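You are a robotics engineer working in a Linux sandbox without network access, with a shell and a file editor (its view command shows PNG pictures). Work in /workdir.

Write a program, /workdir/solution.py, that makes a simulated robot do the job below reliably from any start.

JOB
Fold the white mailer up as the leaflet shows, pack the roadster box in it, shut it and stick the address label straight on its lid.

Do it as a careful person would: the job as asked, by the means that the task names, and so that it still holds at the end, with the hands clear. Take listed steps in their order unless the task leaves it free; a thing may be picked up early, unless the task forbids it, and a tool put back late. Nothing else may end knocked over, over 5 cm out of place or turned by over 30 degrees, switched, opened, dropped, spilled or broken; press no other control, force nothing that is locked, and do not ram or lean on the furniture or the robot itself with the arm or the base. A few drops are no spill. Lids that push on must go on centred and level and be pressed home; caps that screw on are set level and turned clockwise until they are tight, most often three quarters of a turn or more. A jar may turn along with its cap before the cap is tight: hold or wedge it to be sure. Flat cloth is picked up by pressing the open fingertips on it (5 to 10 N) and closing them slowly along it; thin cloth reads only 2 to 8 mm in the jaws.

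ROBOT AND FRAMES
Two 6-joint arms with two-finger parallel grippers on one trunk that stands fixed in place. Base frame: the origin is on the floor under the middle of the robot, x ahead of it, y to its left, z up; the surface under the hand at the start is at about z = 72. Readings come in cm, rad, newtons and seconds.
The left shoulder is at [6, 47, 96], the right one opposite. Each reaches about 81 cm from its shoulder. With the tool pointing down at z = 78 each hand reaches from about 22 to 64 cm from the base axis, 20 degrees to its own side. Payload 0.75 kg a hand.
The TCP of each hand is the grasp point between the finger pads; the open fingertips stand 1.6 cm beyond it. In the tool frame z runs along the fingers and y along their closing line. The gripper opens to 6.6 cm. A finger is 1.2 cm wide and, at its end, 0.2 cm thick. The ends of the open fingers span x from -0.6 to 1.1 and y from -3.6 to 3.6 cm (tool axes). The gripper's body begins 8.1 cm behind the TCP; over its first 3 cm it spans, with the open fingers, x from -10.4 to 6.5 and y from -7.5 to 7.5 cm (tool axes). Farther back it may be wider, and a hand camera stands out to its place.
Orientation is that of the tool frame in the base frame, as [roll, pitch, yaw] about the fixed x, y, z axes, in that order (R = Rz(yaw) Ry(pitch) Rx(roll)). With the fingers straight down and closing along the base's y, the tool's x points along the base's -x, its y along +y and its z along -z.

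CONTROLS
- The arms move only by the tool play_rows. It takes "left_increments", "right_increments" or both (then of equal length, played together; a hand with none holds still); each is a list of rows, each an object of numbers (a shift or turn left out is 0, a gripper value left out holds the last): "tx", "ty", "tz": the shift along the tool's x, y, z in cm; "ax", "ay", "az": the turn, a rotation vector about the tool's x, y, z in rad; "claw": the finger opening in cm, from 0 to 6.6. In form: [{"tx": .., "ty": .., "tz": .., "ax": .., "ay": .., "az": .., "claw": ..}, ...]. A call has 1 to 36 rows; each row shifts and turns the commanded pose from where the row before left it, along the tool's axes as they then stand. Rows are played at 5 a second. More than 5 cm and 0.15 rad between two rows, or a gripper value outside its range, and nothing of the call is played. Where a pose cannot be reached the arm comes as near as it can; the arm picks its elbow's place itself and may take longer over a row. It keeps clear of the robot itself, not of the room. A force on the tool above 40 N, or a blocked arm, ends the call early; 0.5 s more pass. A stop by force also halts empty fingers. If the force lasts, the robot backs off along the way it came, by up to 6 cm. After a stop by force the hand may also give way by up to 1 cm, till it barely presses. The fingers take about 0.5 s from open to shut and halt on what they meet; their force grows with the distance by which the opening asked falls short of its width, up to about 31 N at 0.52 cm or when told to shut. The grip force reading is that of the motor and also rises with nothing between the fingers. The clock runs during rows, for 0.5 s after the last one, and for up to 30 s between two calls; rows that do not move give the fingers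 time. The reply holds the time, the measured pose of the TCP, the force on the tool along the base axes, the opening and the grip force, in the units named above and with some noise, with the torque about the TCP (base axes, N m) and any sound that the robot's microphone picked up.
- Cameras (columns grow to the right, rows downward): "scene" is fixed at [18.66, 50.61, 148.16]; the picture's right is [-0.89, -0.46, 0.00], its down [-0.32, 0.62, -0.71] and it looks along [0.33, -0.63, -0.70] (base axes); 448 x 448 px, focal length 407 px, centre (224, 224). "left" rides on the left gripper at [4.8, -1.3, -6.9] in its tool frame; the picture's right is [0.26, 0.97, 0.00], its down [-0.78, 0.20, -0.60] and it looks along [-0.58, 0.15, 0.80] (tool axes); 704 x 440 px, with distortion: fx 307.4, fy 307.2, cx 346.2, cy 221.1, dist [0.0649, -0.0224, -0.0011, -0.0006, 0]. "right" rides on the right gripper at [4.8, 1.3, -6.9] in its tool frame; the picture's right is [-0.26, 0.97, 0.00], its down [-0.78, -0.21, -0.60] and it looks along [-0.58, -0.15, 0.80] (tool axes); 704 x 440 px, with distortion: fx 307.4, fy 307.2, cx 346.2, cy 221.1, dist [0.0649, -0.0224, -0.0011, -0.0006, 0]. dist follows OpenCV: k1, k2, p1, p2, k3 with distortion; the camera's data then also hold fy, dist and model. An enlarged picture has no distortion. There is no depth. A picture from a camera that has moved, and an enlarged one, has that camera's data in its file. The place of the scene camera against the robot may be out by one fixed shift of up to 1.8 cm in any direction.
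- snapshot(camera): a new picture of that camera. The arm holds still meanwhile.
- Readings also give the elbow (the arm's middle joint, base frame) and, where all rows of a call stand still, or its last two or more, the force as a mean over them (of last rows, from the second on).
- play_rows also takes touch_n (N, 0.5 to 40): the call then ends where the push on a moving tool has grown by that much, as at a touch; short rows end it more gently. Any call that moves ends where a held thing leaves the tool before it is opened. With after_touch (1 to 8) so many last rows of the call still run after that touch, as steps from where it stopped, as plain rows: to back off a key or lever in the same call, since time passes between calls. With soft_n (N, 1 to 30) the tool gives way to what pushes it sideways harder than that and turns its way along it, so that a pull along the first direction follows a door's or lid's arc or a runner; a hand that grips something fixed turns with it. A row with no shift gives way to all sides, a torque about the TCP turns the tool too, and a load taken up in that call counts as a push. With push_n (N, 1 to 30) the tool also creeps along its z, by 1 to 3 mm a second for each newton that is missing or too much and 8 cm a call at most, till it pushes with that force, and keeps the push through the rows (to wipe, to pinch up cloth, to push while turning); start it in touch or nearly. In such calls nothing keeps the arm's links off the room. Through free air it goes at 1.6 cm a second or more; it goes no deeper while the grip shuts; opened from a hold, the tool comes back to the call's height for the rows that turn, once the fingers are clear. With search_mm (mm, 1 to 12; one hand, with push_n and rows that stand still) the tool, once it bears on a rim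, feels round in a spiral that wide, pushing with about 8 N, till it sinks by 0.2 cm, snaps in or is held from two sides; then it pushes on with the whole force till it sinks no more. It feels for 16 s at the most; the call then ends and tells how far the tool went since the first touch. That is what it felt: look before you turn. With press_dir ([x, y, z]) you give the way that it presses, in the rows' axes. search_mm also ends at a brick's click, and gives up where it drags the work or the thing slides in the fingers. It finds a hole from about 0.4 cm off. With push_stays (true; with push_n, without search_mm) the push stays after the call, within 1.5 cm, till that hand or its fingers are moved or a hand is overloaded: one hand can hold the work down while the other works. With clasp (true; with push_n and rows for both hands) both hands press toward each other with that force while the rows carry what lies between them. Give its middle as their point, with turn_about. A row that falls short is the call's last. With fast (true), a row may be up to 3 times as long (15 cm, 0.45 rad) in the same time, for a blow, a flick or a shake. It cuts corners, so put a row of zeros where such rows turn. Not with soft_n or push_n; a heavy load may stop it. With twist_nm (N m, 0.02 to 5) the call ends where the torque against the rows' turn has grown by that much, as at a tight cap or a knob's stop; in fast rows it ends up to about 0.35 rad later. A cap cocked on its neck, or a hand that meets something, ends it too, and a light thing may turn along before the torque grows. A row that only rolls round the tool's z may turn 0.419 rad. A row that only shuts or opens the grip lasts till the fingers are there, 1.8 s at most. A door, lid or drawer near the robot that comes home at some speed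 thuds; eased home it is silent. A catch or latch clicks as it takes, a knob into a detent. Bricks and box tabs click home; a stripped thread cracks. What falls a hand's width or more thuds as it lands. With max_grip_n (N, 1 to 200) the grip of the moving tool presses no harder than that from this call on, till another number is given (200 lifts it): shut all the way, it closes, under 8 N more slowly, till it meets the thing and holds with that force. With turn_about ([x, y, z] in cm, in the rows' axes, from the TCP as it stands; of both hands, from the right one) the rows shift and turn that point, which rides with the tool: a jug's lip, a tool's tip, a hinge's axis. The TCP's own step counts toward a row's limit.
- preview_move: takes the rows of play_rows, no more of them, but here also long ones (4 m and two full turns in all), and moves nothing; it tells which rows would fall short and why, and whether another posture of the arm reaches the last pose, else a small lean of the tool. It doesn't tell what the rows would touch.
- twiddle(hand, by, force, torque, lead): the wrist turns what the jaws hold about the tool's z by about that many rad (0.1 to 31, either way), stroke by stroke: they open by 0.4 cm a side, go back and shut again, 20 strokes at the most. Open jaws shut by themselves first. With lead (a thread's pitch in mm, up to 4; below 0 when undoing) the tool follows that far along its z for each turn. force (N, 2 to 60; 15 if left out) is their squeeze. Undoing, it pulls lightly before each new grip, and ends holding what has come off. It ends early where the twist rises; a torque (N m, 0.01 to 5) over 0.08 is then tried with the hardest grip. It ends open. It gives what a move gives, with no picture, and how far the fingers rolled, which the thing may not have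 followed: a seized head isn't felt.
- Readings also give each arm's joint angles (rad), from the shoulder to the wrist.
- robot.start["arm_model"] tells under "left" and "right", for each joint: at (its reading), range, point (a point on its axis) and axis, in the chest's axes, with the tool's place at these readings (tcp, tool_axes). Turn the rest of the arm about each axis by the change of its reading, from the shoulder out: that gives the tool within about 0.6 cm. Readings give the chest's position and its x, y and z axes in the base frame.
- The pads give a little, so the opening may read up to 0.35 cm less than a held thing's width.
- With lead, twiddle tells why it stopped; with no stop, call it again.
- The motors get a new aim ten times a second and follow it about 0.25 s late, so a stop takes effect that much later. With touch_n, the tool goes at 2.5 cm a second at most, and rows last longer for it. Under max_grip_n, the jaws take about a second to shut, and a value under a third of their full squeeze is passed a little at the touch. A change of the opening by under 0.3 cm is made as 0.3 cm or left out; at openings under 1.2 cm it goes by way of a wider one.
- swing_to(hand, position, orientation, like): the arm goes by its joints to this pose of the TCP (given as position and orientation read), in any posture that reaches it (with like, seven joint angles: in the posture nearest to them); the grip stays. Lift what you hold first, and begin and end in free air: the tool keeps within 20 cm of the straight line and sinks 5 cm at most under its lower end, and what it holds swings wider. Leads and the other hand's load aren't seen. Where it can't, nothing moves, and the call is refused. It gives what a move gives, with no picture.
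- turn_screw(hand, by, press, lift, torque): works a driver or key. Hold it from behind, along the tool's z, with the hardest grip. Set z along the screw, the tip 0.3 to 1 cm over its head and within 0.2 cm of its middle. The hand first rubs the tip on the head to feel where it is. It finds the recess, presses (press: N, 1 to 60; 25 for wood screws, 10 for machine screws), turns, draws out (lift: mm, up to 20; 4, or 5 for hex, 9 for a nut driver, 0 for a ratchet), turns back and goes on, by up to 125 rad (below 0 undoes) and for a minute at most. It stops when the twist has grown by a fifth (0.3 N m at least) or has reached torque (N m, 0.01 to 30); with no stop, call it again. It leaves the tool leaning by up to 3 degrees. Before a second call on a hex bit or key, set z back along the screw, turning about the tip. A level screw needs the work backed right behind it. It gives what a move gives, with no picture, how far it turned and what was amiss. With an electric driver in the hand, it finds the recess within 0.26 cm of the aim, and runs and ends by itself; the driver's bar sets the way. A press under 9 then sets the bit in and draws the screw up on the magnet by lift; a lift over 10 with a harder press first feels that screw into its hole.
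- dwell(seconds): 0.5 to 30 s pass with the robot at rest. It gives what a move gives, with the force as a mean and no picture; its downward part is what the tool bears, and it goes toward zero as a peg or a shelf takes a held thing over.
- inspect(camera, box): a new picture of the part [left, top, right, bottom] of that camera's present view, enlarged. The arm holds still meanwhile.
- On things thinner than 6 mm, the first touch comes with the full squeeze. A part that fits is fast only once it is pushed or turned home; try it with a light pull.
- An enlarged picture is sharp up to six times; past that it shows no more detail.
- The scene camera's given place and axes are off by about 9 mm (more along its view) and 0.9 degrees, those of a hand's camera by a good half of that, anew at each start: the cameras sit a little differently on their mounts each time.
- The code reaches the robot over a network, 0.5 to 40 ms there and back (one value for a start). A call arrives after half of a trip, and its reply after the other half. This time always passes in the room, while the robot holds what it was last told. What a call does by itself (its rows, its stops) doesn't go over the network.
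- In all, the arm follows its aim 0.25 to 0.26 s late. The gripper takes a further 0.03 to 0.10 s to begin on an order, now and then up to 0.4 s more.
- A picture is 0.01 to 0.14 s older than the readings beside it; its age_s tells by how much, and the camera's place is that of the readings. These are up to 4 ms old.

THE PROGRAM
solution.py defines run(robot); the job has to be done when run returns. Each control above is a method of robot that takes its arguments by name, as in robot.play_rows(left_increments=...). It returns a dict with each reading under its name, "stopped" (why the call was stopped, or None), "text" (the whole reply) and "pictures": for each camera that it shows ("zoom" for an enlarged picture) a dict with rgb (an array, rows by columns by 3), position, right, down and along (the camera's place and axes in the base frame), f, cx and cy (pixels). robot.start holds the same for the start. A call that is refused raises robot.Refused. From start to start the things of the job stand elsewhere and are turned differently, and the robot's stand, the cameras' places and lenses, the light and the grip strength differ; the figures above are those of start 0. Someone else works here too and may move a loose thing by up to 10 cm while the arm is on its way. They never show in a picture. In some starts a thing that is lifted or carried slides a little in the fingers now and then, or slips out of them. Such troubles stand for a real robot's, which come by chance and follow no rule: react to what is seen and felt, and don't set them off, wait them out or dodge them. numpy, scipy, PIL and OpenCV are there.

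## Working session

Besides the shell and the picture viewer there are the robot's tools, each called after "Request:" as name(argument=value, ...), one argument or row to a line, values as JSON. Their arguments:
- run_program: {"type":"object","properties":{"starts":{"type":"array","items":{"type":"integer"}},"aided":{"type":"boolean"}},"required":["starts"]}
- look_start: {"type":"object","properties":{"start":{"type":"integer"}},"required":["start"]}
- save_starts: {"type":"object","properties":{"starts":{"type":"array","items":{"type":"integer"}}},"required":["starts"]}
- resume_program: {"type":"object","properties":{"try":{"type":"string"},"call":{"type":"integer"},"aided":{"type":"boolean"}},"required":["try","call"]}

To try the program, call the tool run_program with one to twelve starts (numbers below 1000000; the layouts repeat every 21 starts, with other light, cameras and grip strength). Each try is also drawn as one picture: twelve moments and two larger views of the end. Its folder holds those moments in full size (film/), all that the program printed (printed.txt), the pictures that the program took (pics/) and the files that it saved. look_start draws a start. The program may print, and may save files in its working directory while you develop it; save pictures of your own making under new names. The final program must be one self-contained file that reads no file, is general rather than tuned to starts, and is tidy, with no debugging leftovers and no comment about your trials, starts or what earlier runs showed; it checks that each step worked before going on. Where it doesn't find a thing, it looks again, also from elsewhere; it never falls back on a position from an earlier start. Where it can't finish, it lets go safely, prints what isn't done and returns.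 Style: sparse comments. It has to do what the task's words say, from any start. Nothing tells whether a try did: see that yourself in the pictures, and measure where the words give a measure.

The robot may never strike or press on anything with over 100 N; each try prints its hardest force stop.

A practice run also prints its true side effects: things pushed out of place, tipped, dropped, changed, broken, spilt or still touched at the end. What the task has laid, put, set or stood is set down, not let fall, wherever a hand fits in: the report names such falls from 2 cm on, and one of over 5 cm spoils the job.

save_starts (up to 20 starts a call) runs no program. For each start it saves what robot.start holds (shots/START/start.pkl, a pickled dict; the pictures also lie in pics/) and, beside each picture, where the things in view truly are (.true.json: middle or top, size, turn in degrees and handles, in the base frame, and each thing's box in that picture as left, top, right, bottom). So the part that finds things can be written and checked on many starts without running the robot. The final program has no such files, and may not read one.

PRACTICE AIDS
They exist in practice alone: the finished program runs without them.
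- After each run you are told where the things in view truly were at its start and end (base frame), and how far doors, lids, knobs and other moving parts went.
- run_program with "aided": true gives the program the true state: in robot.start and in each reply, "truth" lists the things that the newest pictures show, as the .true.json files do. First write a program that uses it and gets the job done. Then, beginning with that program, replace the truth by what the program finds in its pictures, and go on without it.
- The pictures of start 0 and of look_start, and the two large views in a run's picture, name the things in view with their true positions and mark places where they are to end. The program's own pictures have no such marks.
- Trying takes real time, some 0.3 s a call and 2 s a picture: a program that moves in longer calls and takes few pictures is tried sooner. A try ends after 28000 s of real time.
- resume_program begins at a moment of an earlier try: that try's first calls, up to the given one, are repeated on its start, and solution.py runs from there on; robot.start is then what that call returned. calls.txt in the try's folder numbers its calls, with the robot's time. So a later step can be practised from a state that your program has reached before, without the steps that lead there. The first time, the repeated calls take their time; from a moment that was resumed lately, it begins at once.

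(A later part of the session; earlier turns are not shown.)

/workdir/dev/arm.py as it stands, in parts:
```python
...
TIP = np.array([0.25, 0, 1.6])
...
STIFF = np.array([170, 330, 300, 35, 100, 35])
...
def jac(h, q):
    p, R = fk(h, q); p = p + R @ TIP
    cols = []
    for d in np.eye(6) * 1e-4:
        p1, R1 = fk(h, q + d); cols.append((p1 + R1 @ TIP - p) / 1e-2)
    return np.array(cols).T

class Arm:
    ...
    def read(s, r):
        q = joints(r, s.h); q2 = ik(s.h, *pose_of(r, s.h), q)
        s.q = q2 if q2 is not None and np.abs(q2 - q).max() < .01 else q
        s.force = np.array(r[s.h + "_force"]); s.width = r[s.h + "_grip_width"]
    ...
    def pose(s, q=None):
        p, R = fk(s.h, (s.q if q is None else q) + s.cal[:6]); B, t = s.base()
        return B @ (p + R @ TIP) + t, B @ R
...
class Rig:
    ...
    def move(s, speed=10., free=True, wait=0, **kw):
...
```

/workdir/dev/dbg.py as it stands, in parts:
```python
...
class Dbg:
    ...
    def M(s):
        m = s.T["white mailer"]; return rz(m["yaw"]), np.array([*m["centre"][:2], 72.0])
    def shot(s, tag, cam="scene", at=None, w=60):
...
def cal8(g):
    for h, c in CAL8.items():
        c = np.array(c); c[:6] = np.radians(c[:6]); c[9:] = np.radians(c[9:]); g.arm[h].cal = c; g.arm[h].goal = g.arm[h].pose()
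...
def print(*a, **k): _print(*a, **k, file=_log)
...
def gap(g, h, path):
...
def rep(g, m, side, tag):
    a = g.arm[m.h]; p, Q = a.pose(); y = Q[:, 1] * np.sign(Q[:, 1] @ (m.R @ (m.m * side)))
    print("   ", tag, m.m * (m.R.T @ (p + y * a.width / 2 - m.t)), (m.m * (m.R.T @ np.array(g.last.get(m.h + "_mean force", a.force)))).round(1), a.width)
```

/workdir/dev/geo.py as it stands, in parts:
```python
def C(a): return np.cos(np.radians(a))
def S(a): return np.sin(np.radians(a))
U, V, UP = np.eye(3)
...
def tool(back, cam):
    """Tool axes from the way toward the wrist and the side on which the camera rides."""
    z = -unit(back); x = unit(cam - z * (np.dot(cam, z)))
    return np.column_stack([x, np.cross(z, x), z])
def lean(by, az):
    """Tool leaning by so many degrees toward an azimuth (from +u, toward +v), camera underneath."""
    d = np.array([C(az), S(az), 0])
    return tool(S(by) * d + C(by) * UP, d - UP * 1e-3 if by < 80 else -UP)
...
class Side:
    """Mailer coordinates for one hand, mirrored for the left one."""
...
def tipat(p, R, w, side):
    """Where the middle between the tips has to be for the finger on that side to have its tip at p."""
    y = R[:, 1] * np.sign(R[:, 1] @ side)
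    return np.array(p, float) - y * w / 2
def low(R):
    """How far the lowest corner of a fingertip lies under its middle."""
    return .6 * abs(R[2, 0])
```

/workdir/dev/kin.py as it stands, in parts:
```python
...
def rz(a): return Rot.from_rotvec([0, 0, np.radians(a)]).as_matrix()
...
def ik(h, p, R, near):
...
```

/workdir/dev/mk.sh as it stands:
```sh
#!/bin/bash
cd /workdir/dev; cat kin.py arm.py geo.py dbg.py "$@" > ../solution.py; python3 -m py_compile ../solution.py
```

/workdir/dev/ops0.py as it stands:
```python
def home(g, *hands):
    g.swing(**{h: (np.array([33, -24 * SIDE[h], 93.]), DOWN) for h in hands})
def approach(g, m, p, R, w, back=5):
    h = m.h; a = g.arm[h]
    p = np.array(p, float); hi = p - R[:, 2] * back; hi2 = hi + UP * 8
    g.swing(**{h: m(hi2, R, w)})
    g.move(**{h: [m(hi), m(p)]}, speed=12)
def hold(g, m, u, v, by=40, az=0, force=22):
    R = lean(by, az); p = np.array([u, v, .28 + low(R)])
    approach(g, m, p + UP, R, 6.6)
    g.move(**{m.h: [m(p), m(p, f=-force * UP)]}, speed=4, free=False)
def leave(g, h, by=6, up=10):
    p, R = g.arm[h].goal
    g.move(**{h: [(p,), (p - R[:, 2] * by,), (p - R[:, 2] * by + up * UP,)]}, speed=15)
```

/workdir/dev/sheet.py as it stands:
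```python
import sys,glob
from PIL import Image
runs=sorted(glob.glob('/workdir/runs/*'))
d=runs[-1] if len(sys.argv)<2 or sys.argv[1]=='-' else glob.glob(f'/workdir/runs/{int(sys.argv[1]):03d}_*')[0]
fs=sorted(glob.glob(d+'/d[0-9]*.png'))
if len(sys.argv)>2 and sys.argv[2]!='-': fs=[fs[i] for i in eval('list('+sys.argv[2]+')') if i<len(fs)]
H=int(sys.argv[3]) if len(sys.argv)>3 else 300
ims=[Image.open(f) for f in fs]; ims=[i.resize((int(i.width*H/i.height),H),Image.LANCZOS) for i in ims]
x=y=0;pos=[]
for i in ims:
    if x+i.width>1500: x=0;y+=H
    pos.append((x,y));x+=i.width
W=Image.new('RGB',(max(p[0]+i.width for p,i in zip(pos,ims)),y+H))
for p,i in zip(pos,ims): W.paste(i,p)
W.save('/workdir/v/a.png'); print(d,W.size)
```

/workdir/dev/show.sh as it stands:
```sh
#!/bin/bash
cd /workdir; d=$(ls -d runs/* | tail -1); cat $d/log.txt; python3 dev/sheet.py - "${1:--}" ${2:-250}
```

Request:
run_program(
  starts=[8],
  aided=true,
)

```text
start 8: the program ran to its end; ended at 127 s after 88 calls; force stops 0; side effects: none; picture: runs/018_start8/film.png
truly, at the start (base frame, cm): white mailer middle [37.9, -1.5, 72.1], turned -85.0 degrees; roadster box middle [53.6, 31.9, 73.7], turned 41.0 degrees; white mailer inside top [38.3, -1.5, 72.3], turned -85.0 degrees; address label middle [52.9, -34.6, 79.5], turned -79.0 degrees; white mailer left outer wall middle [36.9, 9.7, 72.1], turned to -0.0 degrees (shut 90.0, open 0.0); white mailer left wall top middle [36.6, 12.4, 72.1], turned to 0.0 degrees (shut 90.0, open 0.0); white mailer left front ear middle [29.4, 8.5, 72.1], turned to -0.0 degrees (shut 90.0, open 0.0); white mailer left inner wall middle [36.4, 15.1, 72.1], turned to 0.0 degrees (shut 90.0, open 0.0); white mailer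 left back ear middle [44.4, 9.9, 72.1], turned to 0.0 degrees (shut 90.0, open 0.0); white mailer right front ear middle [31.3, -12.9, 72.1], turned to -0.0 degrees (shut 90.0, open 0.0); white mailer front wall middle [30.3, -2.2, 72.1], turned to 0.0 degrees (shut 90.0, open 0.0); white mailer right outer wall middle [38.9, -12.7, 72.1], turned to -0.0 degrees (shut 90.0, open 0.0); white mailer right wall top middle [39.1, -15.4, 72.1], turned to 0.0 degrees (shut 90.0, open 0.0); white mailer right inner wall middle [39.4, -18.1, 72.1], turned to 0.0 degrees (shut 90.0, open 0.0); white mailer back wall middle [45.5, -0.8, 72.1], turned to -0.0 degrees (shut 90.0, open 0.0); white mailer left lid wing middle [52.2, 9.2, 72.1], turned to 0.0 degrees (shut 90.0, open 0.0)
truly, at the end (base frame, cm): white mailer middle [37.7, -1.2, 72.2], turned -85.0 degrees; roadster box middle [53.6, 31.9, 73.7], turned 41.0 degrees; white mailer inside top [38.1, -1.2, 72.3], turned -85.0 degrees; address label middle [52.9, -34.6, 79.5], turned -79.0 degrees; white mailer front wall middle [30.1, -1.9, 72.2], turned to 0.0 degrees (shut 90.0, open 0.0); white mailer right front ear middle [31.2, -12.6, 72.3], turned to 4.1 degrees (shut 90.0, open 0.0); white mailer right outer wall middle [38.8, -12.4, 72.2], turned to 0.1 degrees (shut 90.0, open 0.0); white mailer left back ear middle [44.2, 10.2, 72.2], turned to 0.1 degrees (shut 90.0, open 0.0); white mailer left outer wall middle [36.7, 10.0, 72.2], turned to 0.0 degrees (shut 90.0, open 0.0); white mailer right wall top middle [39.0, -15.1, 72.2], turned to 0.1 degrees (shut 90.0, open 0.0); white mailer back wall middle [45.4, -0.5, 72.2], turned to 0.0 degrees (shut 90.0, open 0.0); white mailer left wall top middle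 [36.4, 12.7, 72.2], turned to -0.0 degrees (shut 90.0, open 0.0); white mailer left front ear middle [29.2, 8.8, 72.2], turned to 0.0 degrees (shut 90.0, open 0.0); white mailer right inner wall middle [39.3, -17.8, 72.2], turned to 0.0 degrees (shut 90.0, open 0.0); white mailer left inner wall middle [36.2, 15.4, 72.2], turned to -0.0 degrees (shut 90.0, open 0.0); white mailer left lid wing middle [52.1, 9.6, 72.2], turned to 0.1 degrees (shut 90.0, open 0.0)
truly, parts that move: white mailer left outer wall turns from 90 (shut) to 0 (open) degrees: -0 at the start, -0 to -0 on the way, 0 at the end; white mailer left wall top turns from 90 (shut) to 0 (open) degrees: 0 at the start, 0 to 0 on the way, -0 at the end; white mailer left front ear turns from 90 (shut) to 0 (open) degrees: -0 at the start, -0 to -0 on the way, 0 at the end; white mailer left inner wall turns from 90 (shut) to 0 (open) degrees: 0 at the start, 0 to 0 on the way, -0 at the end; white mailer left back ear turns from 90 (shut) to 0 (open) degrees: 0 at the start, 0 to 0.1 on the way, 0.1 at the end; white mailer right front ear turns from 90 (shut) to 0 (open) degrees: -0 at the start, -0 to 14.8 on the way, 4.1 at the end; white mailer front wall turns from 90 (shut) to 0 (open) degrees: 0 at the start, 0 to 0 on the way, 0 at the end; white mailer right outer wall turns from 90 (shut) to 0 (open) degrees: -0 at the start, -0 to 0.1 on the way, 0.1 at the end
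```

```bash
/workdir/dev/show.sh - 250
```

```text
[0] start:  M=[37.9, -1.5, 72.1] -85.0 t0
    hold l tip [-1.87  4.24  0.71] err [0.13 0.04 0.01] F [-3.6 -2.1 20.7] w 6.58
    land [13.84 -7.17  0.17] [ 6.7 -4.5  8.8] 6.61
    push [13.33 -7.19  0.17] [14.9 -4.7  9.1] 6.61
    arc 3 [13.34 -7.2   0.19] [9.4 1.7 3.6] 6.61
    arc 10 [13.3  -7.27  0.5 ] [ 3.8  5.1 -3.2] 6.61
[1] 10: RFE=4 M=[37.9, -1.5, 72.1] -85.0 t0
    arc 20 [13.14 -7.29  1.42] [ 4.8  4.  -2.5] 6.61
    arc 28 [12.21 -7.4   2.47] [-0.8  1.2  1.6] 6.61
[2] 28: RFE=4 M=[37.9, -1.5, 72.1] -85.0 t0
    under 11.5 [11.4  -7.87  1.34] [-0.8  0.8  1.7] 6.61
[3] 11.5: RFE=4 M=[37.9, -1.5, 72.1] -85.0 t0
    under 10 [10.06 -8.74  0.81] [-0.4  1.3  1.9] 6.61
[4] 10: RFE=4 M=[37.9, -1.5, 72.1] -85.0 t0
    under 8.8 [ 8.81 -9.06  0.71] [ 2.6 -2.8  3.1] 6.61
[5] 8.8: RFE=4 M=[37.9, -1.5, 72.1] -85.0 t0
    under 7.6 [ 7.56 -9.02  0.73] [ 2.6 -2.9  3.2] 6.61
[6] 7.6: RFE=4 M=[37.9, -1.5, 72.1] -85.0 t0
    lift 20 [ 7.47 -8.9   0.73] [ 1.8 -1.9 -1. ] 6.61
[7] 20: RFE=4 M=[37.9, -1.5, 72.1] -85.0 t0
    lift 35 [ 7.2  -8.41  1.82] [ 0.7 -1.4 -3.9] 6.61
[8] 35: RFE=4 M=[37.9, -1.5, 72.1] -85.0 t0
    lift 50 [ 7.21 -7.83  2.46] [ 0.5 -1.1 -3.2] 6.61
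[9] 50: RFE=4 M=[37.9, -1.5, 72.1] -85.0 t0
    lift 60 [ 7.2  -7.24  2.88] [ 0.7 -1.2 -3.6] 6.61
[10] 60: RFE=4 M=[37.9, -1.5, 72.1] -85.0 t0
[11] free:  M=[37.9, -1.5, 72.1] -85.0 t0
    8 [-2.8  3.1 21.1] [ 2.44 -9.79  6.48] [ 5.4 -3.2  0.6] 6.61
    25 [-2.6  2.7 20.5] [ 2.5  -9.27  7.45] [ 0.5 -0.4 -3.6] 6.61
    45 [-2.6  3.  20.9] [ 2.52 -8.31  8.58] [ 0.6 -0.2 -3.7] 6.61
    60 [-1.8  2.7 21.6] [ 2.4  -7.52  9.32] [ 3.2 -2.4 -1.3] 6.61
    75 [-2.1  3.7 21.1] [ 2.42 -6.47  9.81] [ 5.5 -3.6  0.3] 6.61
    90 [-1.7  2.9 20.9] [ 2.36 -5.47 10.02] [ 5.4 -4.2  0.2] 6.61
    105 [-2.3  2.7 21.5] [ 2.41 -4.38  9.88] [ 6.1 -4.2  0.4] 6.61
    120 [-2.4  2.9 20.9] [ 2.31 -3.47  9.54] [ 6.1 -4.7  0.5] 6.61
    135 [-2.7  2.8 20.1] [ 2.28 -2.6   9.05] [ 5.5 -4.4  1. ] 6.61
    145 [-1.8  2.2 20.2] [ 2.27 -2.08  8.55] [ 4.6 -3.2  0.9] 6.61
    8 [-1.7  3.3 20.1] [ 2.41 -9.69  0.73] [ 5.4 -3.   1.5] 6.61
    25 [-1.4  1.8 20.8] [ 2.45 -9.16  1.84] [ 0.8 -0.5 -3.6] 6.61
    45 [-2.3  2.9 20.5] [ 2.48 -8.23  2.85] [ 0.3 -0.5 -3.6] 6.61
[12] 45: RFE=4 M=[37.9, -1.5, 72.1] -85.0 t0
    60 [-1.2  2.4 20.5] [ 2.38 -7.36  3.54] [ 1.  -0.8 -3. ] 6.61
    75 [-1.1  2.2 20.8] [ 2.38 -6.4   3.93] [ 5.4 -3.8  1. ] 6.61
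    90 [-1.7  3.6 20. ] [ 2.37 -5.36  4.09] [ 5.5 -4.2  0.8] 6.61
[13] 90: RFE=4 M=[37.9, -1.5, 72.1] -85.0 t0
    105 [-1.9  2.6 20.7] [ 2.37 -4.31  4.06] [ 6.  -4.   1.4] 6.61
    120 [-1.9  1.9 20.8] [ 2.39 -3.42  3.68] [ 6.1 -4.1  1.2] 6.61
[14] 120: RFE=4 M=[37.9, -1.5, 72.1] -85.0 t0
    135 [-2.3  2.2 20.5] [ 2.27 -2.5   3.11] [ 5.5 -4.5  1.3] 6.61
    145 [-2.5  1.6 20.3] [ 2.21 -1.98  2.57] [ 5.3 -4.3  1.6] 6.61
[15] 145: RFE=4 M=[37.9, -1.5, 72.1] -85.0 t0
[16] free: RFE=4 M=[37.9, -1.5, 72.1] -85.0 t0
    8 [-1.8  2.  20.6] [ 2.49 -9.72  0.57] [ 5.2 -3.3  1.9] 6.61
    25 [-1.4  2.4 20.5] [ 2.46 -9.15  1.75] [ 0.4 -0.7 -3.4] 6.61
    45 [-2.1  1.9 20.7] [ 2.49 -8.22  2.9 ] [ 0.3 -0.6 -3.4] 6.61
[17] 45: RFE=4 M=[37.9, -1.5, 72.1] -85.0 t0
    60 [-1.4  2.4 20.9] [ 2.51 -7.44  3.48] [ 0.9 -0.6 -3.4] 6.61
    75 [-2.1  2.9 20.6] [ 2.4  -6.42  3.9 ] [ 5.3 -3.7  1. ] 6.61
    90 [-1.3  2.4 19.9] [ 2.42 -5.39  4.03] [ 5.4 -4.1  0.9] 6.61
[18] 90: RFE=4 M=[37.9, -1.5, 72.1] -85.0 t0
    105 [-1.6  2.8 20.3] [ 2.51 -4.33  3.94] [ 5.6 -4.   1.1] 6.61
    120 [-1.3  2.1 21.1] [ 2.44 -3.45  3.54] [ 6.1 -4.5  1.2] 6.61
[19] 120: RFE=4 M=[37.9, -1.5, 72.1] -85.0 t0
    135 [-1.5  2.6 20.3] [ 2.41 -2.58  2.98] [ 5.2 -4.3  1.5] 6.61
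    145 [-1.1  1.8 20.4] [ 2.26 -1.98  2.5 ] [ 4.9 -4.6  2.1] 6.61
[20] 145: RFE=4 M=[37.9, -1.5, 72.1] -85.0 t0
[21] free: RFE=4 M=[37.9, -1.5, 72.1] -85.0 t0
[22] free: RFE=4 M=[37.7, -1.2, 72.2] -85.0 t0
/workdir/runs/018_start8 (1500, 1000)
```

```bash
cd /workdir/dev; cat > e3.py <<'E'

def run(robot):
    g = Rig(robot); cal8(g); d = Dbg(g)
    home(g, "left", "right"); d.shot("start")
    L, m = Side(d.M(), -1), Side(d.M(), 1)
    hold(g, L, 1.5, 4.2, 45, -15, 22); d.at("left", "hold")
    h = m.h; w = 6.6
    R = tool([0, -S(10), C(10)], -U)
    for G in (4, 6, 8, 11):
        m = Side(d.M(), 1); F = 1.5 * G
        def at(r, a, w=6.6): return tipat(np.array([2.4, -5.26, .14]) + r * np.array([0, -C(a), S(a)]) + .14 * np.array([0, -S(a), -C(a)]), R, w, -V)
        approach(g, m, at(5.4, 0) + UP, R, w)
        g.move(**{h: [m(at(5.4, 0), f=-3 * UP)]}, speed=3, free=False, wait=2); rep(g, m, -V, f"land {G}")
        g.arm[h].claw = 0
        g.move(**{h: [m(at(4.74, 0, 5), f=F * V - 2 * UP)]}, speed=2, free=False, wait=6, max_grip_n=G); rep(g, m, -V, f"push {g.arm['left'].force} {g.last['right_gripper_force']}")
        for a in (5, 10, 15, 20, 27, 35, 45):
            g.move(**{h: [m(at(4.74, a, 5), f=F * V + 2 * UP)]}, speed=2, free=False, wait=2); rep(g, m, -V, f"arc {a} {g.arm['left'].force}")
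            if g.arm[h].width < 1: break
        d.shot(f"{G}", at=m([3, -8, 0])[0], w=40)
        if g.arm[h].width > 1: break
        g.move(**{h: [(g.arm[h].goal[0] + 2 * UP, None, 6.6)]}, max_grip_n=200)
    g.arm[h].claw = 6.6; g.move(**{h: [(g.arm[h].goal[0] + 2 * UP, None, 6.6)]}, max_grip_n=200); leave(g, h, 3, 3); d.shot("free")
    m = Side(d.M(), 1); a0 = d.T["white mailer front wall"]["now"]
    if a0 < 6: return
    R = tool([0, -S(15), C(15)], -U)
    def at(r, a, u=2.4): return tipat(np.array([u, -5.26, .14]) + r * np.array([0, -C(a), S(a)]) + .14 * np.array([0, -S(a), -C(a)]), R, w, -V)
    steps = ((4.6, 8), (4.3, 25), (4.1, 45), (4, 60), (3.9, 75), (3.9, 90), (3.9, 105), (3.9, 120), (3.9, 135), (3.9, 145))
    for k in range(2):
        approach(g, m, at(5.8, 4), R, w)
        for r, a in steps:
            g.move(**{h: [m(at(r, a))]}, speed=3, free=False, wait=3); rep(g, m, -V, f"{a}")
            if a in (45, 90, 120, 145): d.shot(f"{a}")
        g.move(**{h: [m(at(3.9, a)) for a in (120, 100, 80)] + [m(at(4.5, 50))]}, speed=5); leave(g, h, 4, 2)
        d.shot("free")
    leave(g, "left"); d.shot("free")
E
./mk.sh ops0.py e3.py
```

```text
(no output)
```

Request:
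run_program(
  starts=[8],
  aided=true,
)

```text
start 8: the program ran to its end; ended at 71 s after 43 calls; force stops 1, the hardest at 40 N; side effects: parcel is still touched; picture: runs/019_start8/film.png
truly, at the start (base frame, cm): white mailer middle [37.9, -1.5, 72.1], turned -85.0 degrees; roadster box middle [53.6, 31.9, 73.7], turned 41.0 degrees; white mailer inside top [38.3, -1.5, 72.3], turned -85.0 degrees; address label middle [52.9, -34.6, 79.5], turned -79.0 degrees; white mailer left outer wall middle [36.9, 9.7, 72.1], turned to -0.0 degrees (shut 90.0, open 0.0); white mailer left wall top middle [36.6, 12.4, 72.1], turned to 0.0 degrees (shut 90.0, open 0.0); white mailer left front ear middle [29.4, 8.5, 72.1], turned to -0.0 degrees (shut 90.0, open 0.0); white mailer left inner wall middle [36.4, 15.1, 72.1], turned to 0.0 degrees (shut 90.0, open 0.0); white mailer left back ear middle [44.4, 9.9, 72.1], turned to 0.0 degrees (shut 90.0, open 0.0); white mailer right front ear middle [31.3, -12.9, 72.1], turned to -0.0 degrees (shut 90.0, open 0.0); white mailer front wall middle [30.3, -2.2, 72.1], turned to 0.0 degrees (shut 90.0, open 0.0); white mailer right outer wall middle [38.9, -12.7, 72.1], turned to -0.0 degrees (shut 90.0, open 0.0); white mailer right wall top middle [39.1, -15.4, 72.1], turned to 0.0 degrees (shut 90.0, open 0.0); white mailer right inner wall middle [39.4, -18.1, 72.1], turned to 0.0 degrees (shut 90.0, open 0.0); white mailer back wall middle [45.5, -0.8, 72.1], turned to -0.0 degrees (shut 90.0, open 0.0); white mailer left lid wing middle [52.2, 9.2, 72.1], turned to 0.0 degrees (shut 90.0, open 0.0)
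truly, at the end (base frame, cm): white mailer middle [43.5, -0.3, 72.1], turned -71.0 degrees; roadster box middle [53.6, 31.9, 73.7], turned 41.0 degrees; white mailer inside top [43.9, -0.2, 72.3], turned -71.0 degrees; address label middle [52.9, -34.6, 79.5], turned -79.0 degrees; white mailer front wall middle [36.3, -2.7, 72.2], turned to 1.0 degrees (shut 90.0, open 0.0); white mailer back wall middle [50.8, 2.1, 72.2], turned to 0.0 degrees (shut 90.0, open 0.0); white mailer left outer wall middle [39.9, 10.4, 72.2], turned to 0.1 degrees (shut 90.0, open 0.0); white mailer left front ear middle [32.9, 7.5, 72.2], turned to 0.0 degrees (shut 90.0, open 0.0); white mailer left wall top middle [39.0, 13.0, 72.2], turned to -0.0 degrees (shut 90.0, open 0.0); white mailer left back ear middle [47.2, 12.3, 72.2], turned to 0.1 degrees (shut 90.0, open 0.0); white mailer right outer wall middle [47.1, -11.0, 72.2], turned to 0.0 degrees (shut 90.0, open 0.0); white mailer right front ear middle [39.8, -12.9, 72.2], turned to 0.0 degrees (shut 90.0, open 0.0); white mailer left inner wall middle [38.2, 15.5, 72.2], turned to -0.0 degrees (shut 90.0, open 0.0); white mailer right back ear middle [54.0, -8.1, 72.2], turned to 0.2 degrees (shut 90.0, open 0.0); white mailer right wall top middle [48.0, -13.6, 72.2], turned to -0.0 degrees (shut 90.0, open 0.0); white mailer lid middle [57.8, 4.5, 72.2], turned to -0.0 degrees (shut 90.0, open 0.0)
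truly, parts that move: white mailer left outer wall turns from 90 (shut) to 0 (open) degrees: -0 at the start, -0 to 1.1 on the way, 0.1 at the end; white mailer left wall top turns from 90 (shut) to 0 (open) degrees: 0 at the start, 0 to 0 on the way, -0 at the end; white mailer left front ear turns from 90 (shut) to 0 (open) degrees: -0 at the start, -0 to -0 on the way, 0 at the end; white mailer left inner wall turns from 90 (shut) to 0 (open) degrees: 0 at the start, 0 to 0 on the way, -0 at the end; white mailer left back ear turns from 90 (shut) to 0 (open) degrees: 0 at the start, 0 to 0.1 on the way, 0.1 at the end; white mailer right front ear turns from 90 (shut) to 0 (open) degrees: -0 at the start, -0 to -0 on the way, 0 at the end; white mailer front wall turns from 90 (shut) to 0 (open) degrees: 0 at the start, 0 to 3.6 on the way, 1 at the end; white mailer right outer wall turns from 90 (shut) to 0 (open) degrees: -0 at the start, -0 to 0.1 on the way, 0 at the end
```

```bash
/workdir/dev/show.sh - 250
```

```text
[0] start:  M=[37.9, -1.5, 72.1] -85.0 t0
    hold l tip [-1.43  4.16  0.71] err [ 0.07 -0.04  0.01] F [-0.8 -2.2 20.5] w 6.61
    land 4 [  2.27 -10.35   0.11] [ 2.7 -2.2  7.4] 6.61
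    push [-2.4  3.3 20.6] 2.6 [  2.27 -10.19   0.1 ] [-3.  -5.5 14.6] 5.77
    arc 5 [-1.7  1.6 21.8] [ 2.46 -9.98  0.21] [-6.9 -2.9 -4.3] 5.11
    arc 10 [-0.1 -0.7 18.7] [ 2.56 -9.93  0.48] [-6.3 -3.2 -4.5] 4.9
    arc 15 [ 0.6 -0.4 20.4] [ 2.93 -8.28  1.39] [ 0.1 -0.2 -3.2] 3.81
    arc 20 [ 0.5  1.3 20. ] [ 2.73 -7.09  2.06] [ 0.4 -0.5 -3.2] 1.71
    arc 27 [ 0.   0.4 21.1] [ 2.66 -6.01  2.84] [-1.6  0.7 -2.9] 0.0
[1] 4: FW=1 LOW=1 M=[38.0, -1.6, 72.1] -85.0 t0
    land 6 [  2.27 -10.59   0.11] [ 3.6 -2.4  5.8] 6.58
    push [ 1.5 -1.7 18.2] 4.5 [ 2.36 -9.96  0.11] [-0.6 -9.7 14.6] 5.46
STOP stopped in row 4 (left hand): the force on the tool passed its limit at 40 N (the readings are from after the stop); the commanded pose is now the measured one
    arc 5 [2.7 0.9 4.4] [ 2.5  -9.81  0.25] [-6.1 -4.4 -4.4] 4.76
    arc 10 [ 0.4 -0.4  0. ] [ 2.75 -7.58  1.49] [ 0.3 -0.2 -3.2] 2.42
    arc 15 [-0.1 -0.8 -0.8] [ 2.45 -6.28  2.32] [ 0.7 -0.6 -3.4] 0.0
[2] 6: FW=1 M=[38.9, -1.6, 72.1] -82.0 t0
    land 8 [  2.09 -11.12   0.13] [ 4.4 -3.8  6.9] 6.58
    push [-0.2 -0.1  0.4] 0.4 [ 2.45 -8.29  0.3 ] [-0.4 -0.4  1.9] 3.33
    arc 5 [0.9 0.1 0.4] [ 2.55 -7.08  1.26] [-1.8  1.2 -3.5] 0.84
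[3] 8: FW=1 M=[40.9, -1.2, 72.1] -78.0 t0
    land 11 [  2.36 -10.94   0.12] [ 5.8 -6.4  9.5] 6.61
    push [ 0.3 -0.4  0.4] 0.0 [ 3.08 -7.49  0.37] [ 2.5 -3.1  2. ] 3.33
    arc 5 [-0.8 -0.3  0.3] [ 2.96 -6.35  1.49] [-1.3  0.9 -3.3] 1.23
    arc 10 [-0.3  0.2  0. ] [ 2.96 -5.52  2.16] [ 0.2 -0.7 -3.1] 0.1
[4] 11: FW=1 M=[43.5, -0.3, 72.1] -71.0 t0
[5] free: FW=1 M=[43.5, -0.3, 72.1] -71.0 t0
/workdir/runs/019_start8 (1500, 250)
```

```bash
cd /workdir; cat runs/019_start8/printed.txt | head; sed -n 12,24p runs/019_start8/calls.txt | cut -c1-260; cat dev/kin.py dev/arm.py dev/geo.py > /tmp/lib.py; cat >> /tmp/lib.py <<'E'
M=(rz(-85),np.array([37.9,-1.5,72])); L=Side(M,-1)
for u,v,by,az in ((2,4.2,45,0),(1.5,4.2,45,-15),(-1,9,42,0),(2,4.2,30,0),(2,4.2,20,-30),(2,4.2,45,20)):
    p,R,_,_=L([u,v,.7],lean(by,az)); q=ik("left",p-R@TIP,R,np.array([0,0,0,1,1,0.]))
    J=jac("left",q); Cm=M[0].T@J@np.diag(1/STIFF)@J.T@M[0]*100
    print((u,v,by,az),q,"\n",Cm.round(3))
E
python3 /tmp/lib.py
```

```text
12 29.5 s play_rows
13 30.9 s play_rows
14 32.2 s play_rows
15 32.2 s inspect
16 33.3 s play_rows
17 34.7 s play_rows
18 36.6 s play_rows
19 38.0 s play_rows
20 40.4 s play_rows
21 42.0 s play_rows
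22 43.7 s play_rows
23 45.0 s play_rows
24 45.1 s inspect
(2, 4.2, 45, 0) [ 0.73  0.87  1.55  1.42  0.51 -1.98] 
 [[ 0.11 -0.06  0.07]
 [-0.06  0.22  0.05]
 [ 0.07  0.05  0.15]]
(1.5, 4.2, 45, -15) [ 0.81  0.83  1.64  1.83  0.3  -2.14] 
 [[ 0.12 -0.08  0.08]
 [-0.08  0.2   0.04]
 [ 0.08  0.04  0.15]]
(-1, 9, 42, 0) [ 0.72  1.01  1.2   0.99  0.59 -1.52] 
 [[ 0.13 -0.09  0.08]
 [-0.09  0.23  0.06]
 [ 0.08  0.06  0.18]]
(2, 4.2, 30, 0) [ 0.79  0.87  1.39  0.65  0.55 -1.19] 
 [[ 0.13 -0.06  0.08]
 [-0.06  0.21  0.05]
 [ 0.08  0.05  0.14]]
(2, 4.2, 20, -30) [ 0.9   0.88  1.31  0.03  0.6  -0.08] 
 [[ 0.15 -0.06  0.08]
 [-0.06  0.2   0.05]
 [ 0.08  0.05  0.14]]
(2, 4.2, 45, 20) [ 0.67  0.98  1.31  1.08  0.83 -1.92] 
 [[ 0.13 -0.05  0.09]
 [-0.05  0.22  0.05]
 [ 0.09  0.05  0.16]]
```

```bash
cd /workdir/dev; cat > e3.py <<'E'

def run(robot):
    g = Rig(robot); cal8(g); d = Dbg(g)
    home(g, "left", "right"); d.shot("start")
    L, m = Side(d.M(), -1), Side(d.M(), 1)
    a = g.arm["left"]
    def slide(u, v, z, P, tag):
        R = lean(30, 0); p = np.array([u, v, z + low(R)])
        approach(g, L, p + UP, R, 6.6)
        g.move(left=[L(p), L(p, f=-P * UP)], speed=4, free=False, wait=2); print(tag, P, L.R.T @ g.last["left_mean force"], L.R.T @ (a.pose()[0] - a.goal[0]))
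        for dv in (2, 4, 2, 0, -2, 0):
            g.move(left=[L(p + dv * V, f=-P * UP)], speed=3, free=False, wait=2); print("   ", dv, L.R.T @ g.last["left_mean force"], L.R.T @ (a.pose()[0] - a.goal[0]))
        leave(g, "left", 3, 2)
    slide(2, 0, 2, 0, "air")
    slide(2, 0, .28, 10, "card")
    slide(2, 0, .28, 22, "card")
    slide(24, 0, 0, 8, "table")
    d.shot("slid")
    L, m = Side(d.M(), -1), Side(d.M(), 1)
    hold(g, L, 1.5, 4.2, 35, 0, 20); d.at("left", "hold")
    h = m.h; w = 6.6
    R = tool([0, -S(10), C(10)], -U)
    def at(r, a, w=6.6): return tipat(np.array([2.4, -5.26, .14]) + r * np.array([0, -C(a), S(a)]) + .14 * np.array([0, -S(a), -C(a)]), R, w, -V)
    approach(g, m, at(5.4, 0) + UP, R, w); print(gap(g, h, [m(at(5.4, 0))]))
    g.move(**{h: [m(at(5.4, 0), f=-1 * UP)]}, speed=3, free=False, wait=2); rep(g, m, -V, f"land")
    for F in range(0, 26, 3):
        if not g.move(**{h: [m(at(4.74, 0), f=F * V)]}, speed=2, free=False, wait=3): break
        rep(g, m, -V, f"push {F} {L.R.T @ g.last['left_mean force']} {L.R.T @ (a.pose()[0] - a.goal[0])}")
    d.shot("pushed")
E
./mk.sh ops0.py e3.py
```

```text
(no output)
```

Request:
run_program(
  starts=[8],
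  aided=true,
)

```text
start 8: the program crashed; ended at 66 s after 36 calls; force stops 1, the hardest at 40 N; side effects: none; picture: runs/020_start8/film.png
truly, at the start (base frame, cm): white mailer middle [37.9, -1.5, 72.1], turned -85.0 degrees; roadster box middle [53.6, 31.9, 73.7], turned 41.0 degrees; white mailer inside top [38.3, -1.5, 72.3], turned -85.0 degrees; address label middle [52.9, -34.6, 79.5], turned -79.0 degrees; white mailer left outer wall middle [36.9, 9.7, 72.1], turned to -0.0 degrees (shut 90.0, open 0.0); white mailer left wall top middle [36.6, 12.4, 72.1], turned to 0.0 degrees (shut 90.0, open 0.0); white mailer left front ear middle [29.4, 8.5, 72.1], turned to -0.0 degrees (shut 90.0, open 0.0); white mailer left inner wall middle [36.4, 15.1, 72.1], turned to 0.0 degrees (shut 90.0, open 0.0); white mailer left back ear middle [44.4, 9.9, 72.1], turned to 0.0 degrees (shut 90.0, open 0.0); white mailer right front ear middle [31.3, -12.9, 72.1], turned to -0.0 degrees (shut 90.0, open 0.0); white mailer front wall middle [30.3, -2.2, 72.1], turned to 0.0 degrees (shut 90.0, open 0.0); white mailer right outer wall middle [38.9, -12.7, 72.1], turned to -0.0 degrees (shut 90.0, open 0.0); white mailer right wall top middle [39.1, -15.4, 72.1], turned to 0.0 degrees (shut 90.0, open 0.0); white mailer right inner wall middle [39.4, -18.1, 72.1], turned to 0.0 degrees (shut 90.0, open 0.0); white mailer back wall middle [45.5, -0.8, 72.1], turned to -0.0 degrees (shut 90.0, open 0.0); white mailer left lid wing middle [52.2, 9.2, 72.1], turned to 0.0 degrees (shut 90.0, open 0.0)
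truly, at the end (base frame, cm): white mailer middle [38.2, -2.4, 72.2], turned -85.0 degrees; roadster box middle [53.6, 31.9, 73.7], turned 41.0 degrees; white mailer inside top [38.6, -2.4, 72.3], turned -85.0 degrees; address label middle [52.9, -34.6, 79.5], turned -79.0 degrees; white mailer left inner wall middle [36.9, 14.2, 72.2], turned to -0.0 degrees (shut 90.0, open 0.0); white mailer left wall top middle [37.1, 11.5, 72.2], turned to -0.0 degrees (shut 90.0, open 0.0); white mailer left outer wall middle [37.3, 8.8, 72.2], turned to 0.6 degrees (shut 90.0, open 0.0); white mailer left back ear middle [44.8, 8.9, 72.2], turned to 0.7 degrees (shut 90.0, open 0.0); white mailer left front ear middle [29.8, 7.7, 72.2], turned to 0.2 degrees (shut 90.0, open 0.0); white mailer left lid wing middle [52.7, 8.2, 72.2], turned to 0.1 degrees (shut 90.0, open 0.0); white mailer right inner wall middle [39.5, -19.0, 72.2], turned to 0.0 degrees (shut 90.0, open 0.0); white mailer right wall top middle [39.3, -16.3, 72.2], turned to 0.0 degrees (shut 90.0, open 0.0); white mailer right front ear middle [31.6, -13.7, 72.2], turned to 0.0 degrees (shut 90.0, open 0.0); white mailer right outer wall middle [39.1, -13.6, 72.2], turned to 0.0 degrees (shut 90.0, open 0.0); white mailer back wall middle [45.8, -1.8, 72.2], turned to 0.0 degrees (shut 90.0, open 0.0); white mailer front wall middle [30.6, -3.0, 72.2], turned to 0.2 degrees (shut 90.0, open 0.0)
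truly, parts that move: white mailer left outer wall turns from 90 (shut) to 0 (open) degrees: -0 at the start, -0 to 1 on the way, 0.6 at the end; white mailer left wall top turns from 90 (shut) to 0 (open) degrees: 0 at the start, 0 to 0 on the way, -0 at the end; white mailer left front ear turns from 90 (shut) to 0 (open) degrees: -0 at the start, -0 to 0.2 on the way, 0.2 at the end; white mailer left inner wall turns from 90 (shut) to 0 (open) degrees: 0 at the start, 0 to 0 on the way, -0 at the end; white mailer left back ear turns from 90 (shut) to 0 (open) degrees: 0 at the start, 0 to 0.7 on the way, 0.7 at the end; white mailer right front ear turns from 90 (shut) to 0 (open) degrees: -0 at the start, -0 to -0 on the way, 0 at the end; white mailer front wall turns from 90 (shut) to 0 (open) degrees: 0 at the start, 0 to 0.2 on the way, 0.2 at the end; white mailer right outer wall turns from 90 (shut) to 0 (open) degrees: -0 at the start, -0 to 0.1 on the way, 0 at the end
Traceback (most recent call last):
  File "solution.py", line 289, in run
    slide(24, 0, 0, 8, "table")
    ~~~~~^^^^^^^^^^^^^^^^^^^^^^
  File "solution.py", line 284, in slide
    g.move(left=[L(p + dv * V, f=-P * UP)], speed=3, free=False, wait=2); print("   ", dv, L.R.T @ g.last["left_mean force"], L.R.T @ (a.pose()[0] - a.goal[0]))
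                                                                                                   ~~~~~~^^^^^^^^^^^^^^^^^^^
KeyError: 'left_mean force'
```

```bash
/workdir/dev/show.sh - 250
```

```text
[0] start:  M=[37.9, -1.5, 72.1] -85.0 t0
air 0 [-4.   -3.26  2.14] [ 0.14 -0.01  0.06]
    2 [-4.3  -4.18  2.06] [ 0.01  0.03 -0.05]
    4 [-4.57 -4.57  2.  ] [ 0.04 -0.06 -0.05]
    2 [ 5.38  4.85 -3.56] [-0.3  -0.14 -0.63]
    0 [ 5.02  4.03 -3.5 ] [-0.21 -0.15 -0.55]
    -2 [ 4.6   4.37 -3.59] [-0.23 -0.08 -0.47]
    0 [-4.13 -4.09  2.27] [ 0.03  0.03 -0.04]
card 10 [-2.86 -1.91 10.21] [ 0.17  0.1  -0.01]
    2 [-4.78 -8.5  12.94] [ 0.29 -0.72 -0.02]
    4 [-3.59 -8.68 11.96] [ 0.32 -0.85 -0.  ]
    2 [4.66 7.04 3.61] [-0.4   0.48  0.03]
    0 [2.5  6.49 3.9 ] [-0.49  0.54  0.05]
    -2 [3.25 5.97 3.75] [-0.49  0.54 -0.01]
    0 [-6.55 -7.93 13.17] [ 0.07 -0.49 -0.02]
card 22 [ 2.55  1.47 19.38] [ 0.06  0.08 -0.  ]
    2 [ -6.96 -11.47  22.5 ] [ 0.08 -1.31 -0.07]
    4 [ -6.21 -12.25  22.32] [ 0.23 -1.41 -0.03]
    2 [6.72 7.62 9.81] [-0.55  0.21 -0.  ]
    0 [2.99 8.55 9.86] [-0.94  0.8  -0.  ]
    -2 [ 2.57  8.47 10.39] [-0.94  0.8  -0.01]
    0 [-10.11 -10.    23.66] [-0.38 -0.68 -0.05]
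table 8 [-3.63 -4.76 12.42] [0.22 0.08 0.07]
STOP stopped in row 5 (left hand): the force on the tool passed its limit at 40 N (the readings are from after the stop); the commanded pose is now the measured one
/workdir/runs/020_start8 (250, 250)
```

```bash
cd /workdir/dev; cat > e3.py <<'E'

def run(robot):
    g = Rig(robot); cal8(g); d = Dbg(g)
    home(g, "left", "right"); d.shot("start")
    h = "right"; w = 6.6; a = g.arm["left"]
    R = tool([0, -S(10), C(10)], -U)
    for G, P in ((10, 16), (13, 18), (16, 20)):
        L, m = Side(d.M(), -1), Side(d.M(), 1); F = G
        hold(g, L, 1.5, 4.2, 35, 0, P); ph = a.goal[0]
        back = lambda f: [(ph, None, None, m.R @ (-P * UP - f * V))]
        def at(r, a, w=6.6): return tipat(np.array([2.4, -5.26, .14]) + r * np.array([0, -C(a), S(a)]) + .14 * np.array([0, -S(a), -C(a)]), R, w, -V)
        approach(g, m, at(5.4, 0) + UP, R, w)
        g.move(**{h: [m(at(5.4, 0) + .1 * UP)]}, speed=3, free=False, wait=2); rep(g, m, -V, f"land {G}")
        g.arm[h].claw = 0
        ok = g.move(**{h: [m(at(4.74, 0, 5) + .1 * UP, f=F * V)]}, left=back(G / 4), speed=2, free=False, wait=6, max_grip_n=G); rep(g, m, -V, f"push {L.R.T @ a.force} {L.R.T @ (a.pose()[0] - ph)} {g.last['right_gripper_force']}")
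        for k in (5, 10, 15, 20, 27, 35, 45):
            if not ok or g.arm[h].width < 1: break
            ok = g.move(**{h: [m(at(4.74, k, 5), f=F * V + 2 * UP)]}, speed=2, free=False, wait=2); rep(g, m, -V, f"arc {k} {L.R.T @ a.force} {L.R.T @ (a.pose()[0] - ph)}")
        d.shot(f"{G}", at=m([3, -8, 0])[0], w=40)
        g.arm[h].claw = 6.6; g.move(**{h: [(g.arm[h].goal[0] + 2 * UP, None, 6.6)]}, max_grip_n=200); leave(g, h, 3, 3); d.shot("free")
        if d.T["white mailer front wall"]["now"] > 6: break
        leave(g, "left", 3, 2); d.shot("free")
    else: return
    m = Side(d.M(), 1)
    R = tool([0, -S(15), C(15)], -U)
    def at(r, a, u=2.4): return tipat(np.array([u, -5.26, .14]) + r * np.array([0, -C(a), S(a)]) + .14 * np.array([0, -S(a), -C(a)]), R, w, -V)
    steps = ((4.6, 8), (4.3, 25), (4.1, 45), (4, 60), (3.9, 75), (3.9, 90), (3.9, 105), (3.9, 120), (3.9, 135), (3.9, 145))
    for k in range(2):
        approach(g, m, at(5.8, 4), R, w)
        for r, a in steps:
            g.move(**{h: [m(at(r, a))]}, speed=3, free=False, wait=3); rep(g, m, -V, f"{a}")
            if a in (45, 90, 120, 145): d.shot(f"{a}")
        g.move(**{h: [m(at(3.9, a)) for a in (120, 100, 80)] + [m(at(4.5, 50))]}, speed=5); leave(g, h, 4, 2)
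        d.shot("free")
    leave(g, "left"); d.shot("free")
E
./mk.sh ops0.py e3.py
```

```text
(no output)
```

Request:
run_program(
  starts=[8],
  aided=true,
)

```text
start 8: the program ran to its end; ended at 71 s after 46 calls; force stops 1, the hardest at 40 N; side effects: none; picture: runs/021_start8/film.png
truly, at the start (base frame, cm): white mailer middle [37.9, -1.5, 72.1], turned -85.0 degrees; roadster box middle [53.6, 31.9, 73.7], turned 41.0 degrees; white mailer inside top [38.3, -1.5, 72.3], turned -85.0 degrees; address label middle [52.9, -34.6, 79.5], turned -79.0 degrees; white mailer left outer wall middle [36.9, 9.7, 72.1], turned to -0.0 degrees (shut 90.0, open 0.0); white mailer left wall top middle [36.6, 12.4, 72.1], turned to 0.0 degrees (shut 90.0, open 0.0); white mailer left front ear middle [29.4, 8.5, 72.1], turned to -0.0 degrees (shut 90.0, open 0.0); white mailer left inner wall middle [36.4, 15.1, 72.1], turned to 0.0 degrees (shut 90.0, open 0.0); white mailer left back ear middle [44.4, 9.9, 72.1], turned to 0.0 degrees (shut 90.0, open 0.0); white mailer right front ear middle [31.3, -12.9, 72.1], turned to -0.0 degrees (shut 90.0, open 0.0); white mailer front wall middle [30.3, -2.2, 72.1], turned to 0.0 degrees (shut 90.0, open 0.0); white mailer right outer wall middle [38.9, -12.7, 72.1], turned to -0.0 degrees (shut 90.0, open 0.0); white mailer right wall top middle [39.1, -15.4, 72.1], turned to 0.0 degrees (shut 90.0, open 0.0); white mailer right inner wall middle [39.4, -18.1, 72.1], turned to 0.0 degrees (shut 90.0, open 0.0); white mailer back wall middle [45.5, -0.8, 72.1], turned to -0.0 degrees (shut 90.0, open 0.0); white mailer left lid wing middle [52.2, 9.2, 72.1], turned to 0.0 degrees (shut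 90.0, open 0.0)
truly, at the end (base frame, cm): white mailer middle [42.2, -0.6, 72.1], turned -72.0 degrees; roadster box middle [53.6, 31.9, 73.7], turned 41.0 degrees; white mailer inside top [42.5, -0.5, 72.3], turned -72.0 degrees; address label middle [52.9, -34.6, 79.5], turned -79.0 degrees; white mailer back wall middle [49.5, 1.7, 72.1], turned to -0.0 degrees (shut 90.0, open 0.0); white mailer front wall middle [34.9, -3.0, 72.2], turned to 0.0 degrees (shut 90.0, open 0.0); white mailer left back ear middle [46.0, 11.9, 72.2], turned to 1.2 degrees (shut 90.0, open 0.0); white mailer left outer wall middle [38.7, 10.1, 72.2], turned to 0.6 degrees (shut 90.0, open 0.0); white mailer left wall top middle [37.8, 12.7, 72.2], turned to -0.1 degrees (shut 90.0, open 0.0); white mailer lid middle [56.6, 4.0, 72.2], turned to 0.0 degrees (shut 90.0, open 0.0); white mailer right front ear middle [38.3, -13.2, 72.2], turned to 0.5 degrees (shut 90.0, open 0.0); white mailer left lid wing middle [53.8, 13.0, 72.2], turned to 0.7 degrees (shut 90.0, open 0.0); white mailer left front ear middle [31.7, 7.3, 72.2], turned to 1.2 degrees (shut 90.0, open 0.0); white mailer left inner wall middle [37.0, 15.2, 72.2], turned to -0.0 degrees (shut 90.0, open 0.0); white mailer right back ear middle [52.6, -8.5, 72.2], turned to 0.9 degrees (shut 90.0, open 0.0); white mailer right outer wall middle [45.6, -11.3, 72.2], turned to 0.2 degrees (shut 90.0, open 0.0)
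truly, parts that move: white mailer left outer wall turns from 90 (shut) to 0 (open) degrees: -0 at the start, -0 to 1.3 on the way, 0.6 at the end; white mailer left wall top turns from 90 (shut) to 0 (open) degrees: 0 at the start, -0.1 to 0 on the way, -0.1 at the end; white mailer left front ear turns from 90 (shut) to 0 (open) degrees: -0 at the start, -0 to 1.2 on the way, 1.2 at the end; white mailer left inner wall turns from 90 (shut) to 0 (open) degrees: 0 at the start, 0 to 0 on the way, -0 at the end; white mailer left back ear turns from 90 (shut) to 0 (open) degrees: 0 at the start, 0 to 1.4 on the way, 1.2 at the end; white mailer right front ear turns from 90 (shut) to 0 (open) degrees: -0 at the start, -0 to 0.5 on the way, 0.5 at the end; white mailer front wall turns from 90 (shut) to 0 (open) degrees: 0 at the start, 0 to 5.4 on the way, 0 at the end; white mailer right outer wall turns from 90 (shut) to 0 (open) degrees: -0 at the start, -0 to 0.8 on the way, 0.2 at the end
```

```bash
/workdir/dev/show.sh - 250
```

```text
[0] start:  M=[37.9, -1.5, 72.1] -85.0 t0
    land 10 [  2.45 -10.45   0.14] [ 5.2 -3.4  3.6] 6.61
    push [-0.85  2.89 14.4 ] [-0.02  0.18 -0.02] 6.9 [ 2.38 -9.75  0.11] [  0.1 -11.    8.4] 4.79
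    arc 5 [ 0.39  4.48 15.  ] [0.01 0.32 0.01] [ 2.65 -9.43  0.2 ] [-1.8 -7.8 -0.9] 3.99
    arc 10 [ 0.23  6.1  13.8 ] [-0.05  0.52  0.03] [ 2.93 -8.8   0.38] [-3.1 -7.9 -4.5] 2.76
    arc 15 [-0.05  4.02 10.6 ] [-0.15  0.62  0.05] [ 3.05 -8.24  0.71] [ 1.  -9.9 -5.2] 1.82
    arc 20 [-1.86  5.18 15.9 ] [-0.15  0.6   0.04] [ 2.92 -5.53  2.42] [-0.7  0.3 -3. ] 0.0
[1] 10: FW=1 LBE=1 LLW=1 LOW=1 RBE=1 M=[39.5, -1.4, 72.1] -81.0 t0
[2] free: FW=1 LBE=1 LLW=1 LOW=1 RBE=1 M=[39.5, -1.4, 72.1] -81.0 t0
[3] free: FW=1 LBE=1 LLW=1 LOW=1 RBE=1 M=[39.2, -1.3, 72.1] -81.0 t0
    land 13 [  2.4  -10.55   0.13] [ 4.8 -3.7  2.6] 6.61
    push [-0.02  4.36 14.8 ] [-0.1   0.41  0.03] 7.0 [ 2.47 -9.06  0.15] [ -0.3 -13.4   9.1] 3.74
STOP stopped in row 3 (left hand): the force on the tool passed its limit at 40 N (the readings are from after the stop); the commanded pose is now the measured one
    arc 5 [-1.76  1.7   3.1 ] [-0.17  0.63  0.08] [ 2.75 -8.27  0.26] [-0.3 -9.4 -1.1] 1.93
[4] 13: FW=1 LBE=1 LFE=1 LLW=1 LOW=1 RBE=1 M=[40.7, -0.9, 72.1] -77.0 t0
[5] free: FW=1 LBE=1 LFE=1 LLW=1 RBE=1 M=[41.0, -0.8, 72.1] -76.0 t0
[6] free: FW=1 LBE=1 LFE=1 LLW=1 RBE=1 M=[41.0, -0.8, 72.2] -76.0 t0
    land 16 [  2.06 -11.35   0.13] [ 4.  -4.   2.4] 6.58
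    push [-0.34  3.18  9.6 ] [-0.12  0.89  0.08] 0.1 [ 2.69 -6.96  0.66] [ 0.5 -4.9  1.2] 0.88
[7] 16: LBE=1 LFE=1 LLW=1 LOW=1 RBE=1 M=[42.3, -0.5, 72.1] -72.0 t0
[8] free: LBE=1 LFE=1 LLW=1 LOW=1 RBE=1 M=[42.2, -0.6, 72.1] -72.0 t0
[9] free: LBE=1 LFE=1 LLW=1 LOW=1 RBE=1 M=[42.2, -0.6, 72.1] -72.0 t0
/workdir/runs/021_start8 (1500, 500)
```

```bash
cd /workdir/dev; python3 - <<'E'
s=open('e3.py').read()
i=s.index("    for G, P in"); j=s.index("    else: return")
s=s[:i]+'''    for F, P, sp in ((9, 22, 6), (13, 22, 6), (13, 22, 12), (6, 22, 12)):
        L, m = Side(d.M(), -1), Side(d.M(), 1)
        hold(g, L, 0, 4.2, 40, 0, P); ph = a.goal[0]
        def at(r, a, w=6.6): return tipat(np.array([2.0, -5.26, .14]) + r * np.array([0, -C(a), S(a)]) + .14 * np.array([0, -S(a), -C(a)]), R, w, -V)
        approach(g, m, at(5.4, 0) + UP, R, w)
        g.move(**{h: [m(at(5.4, 0) + .05 * UP)]}, speed=3, free=False, wait=2); rep(g, m, -V, f"land {F}")
        arc = lambda k: m(at(4.74, k), f=F * np.array([0, C(k), -S(k) * .3]) + min(k, 3) * UP)
        ok = g.move(**{h: [m(at(4.8, 0)), arc(0), arc(0), arc(0)] + [arc(k) for k in ((12, 24, 36) if sp < 10 else (18, 36))]}, speed=100, free=False); rep(g, m, -V, f"arc {L.R.T @ a.force} {L.R.T @ (a.pose()[0] - ph)}")
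        d.shot(f"{F}", at=m([3, -8, 0])[0], w=40)
        p0 = g.arm[h].goal[0]; g.move(**{h: [(p0 - m.R @ V * 2,), (p0 - m.R @ V * 2 + 5 * UP,)]}); d.shot("free")
        if d.T["white mailer front wall"]["now"] > 6: break
        leave(g, "left", 3, 2); d.shot("free")
'''+s[j:]
open('e3.py','w').write(s)
E
./mk.sh ops0.py e3.py
```

```text
(no output)
```

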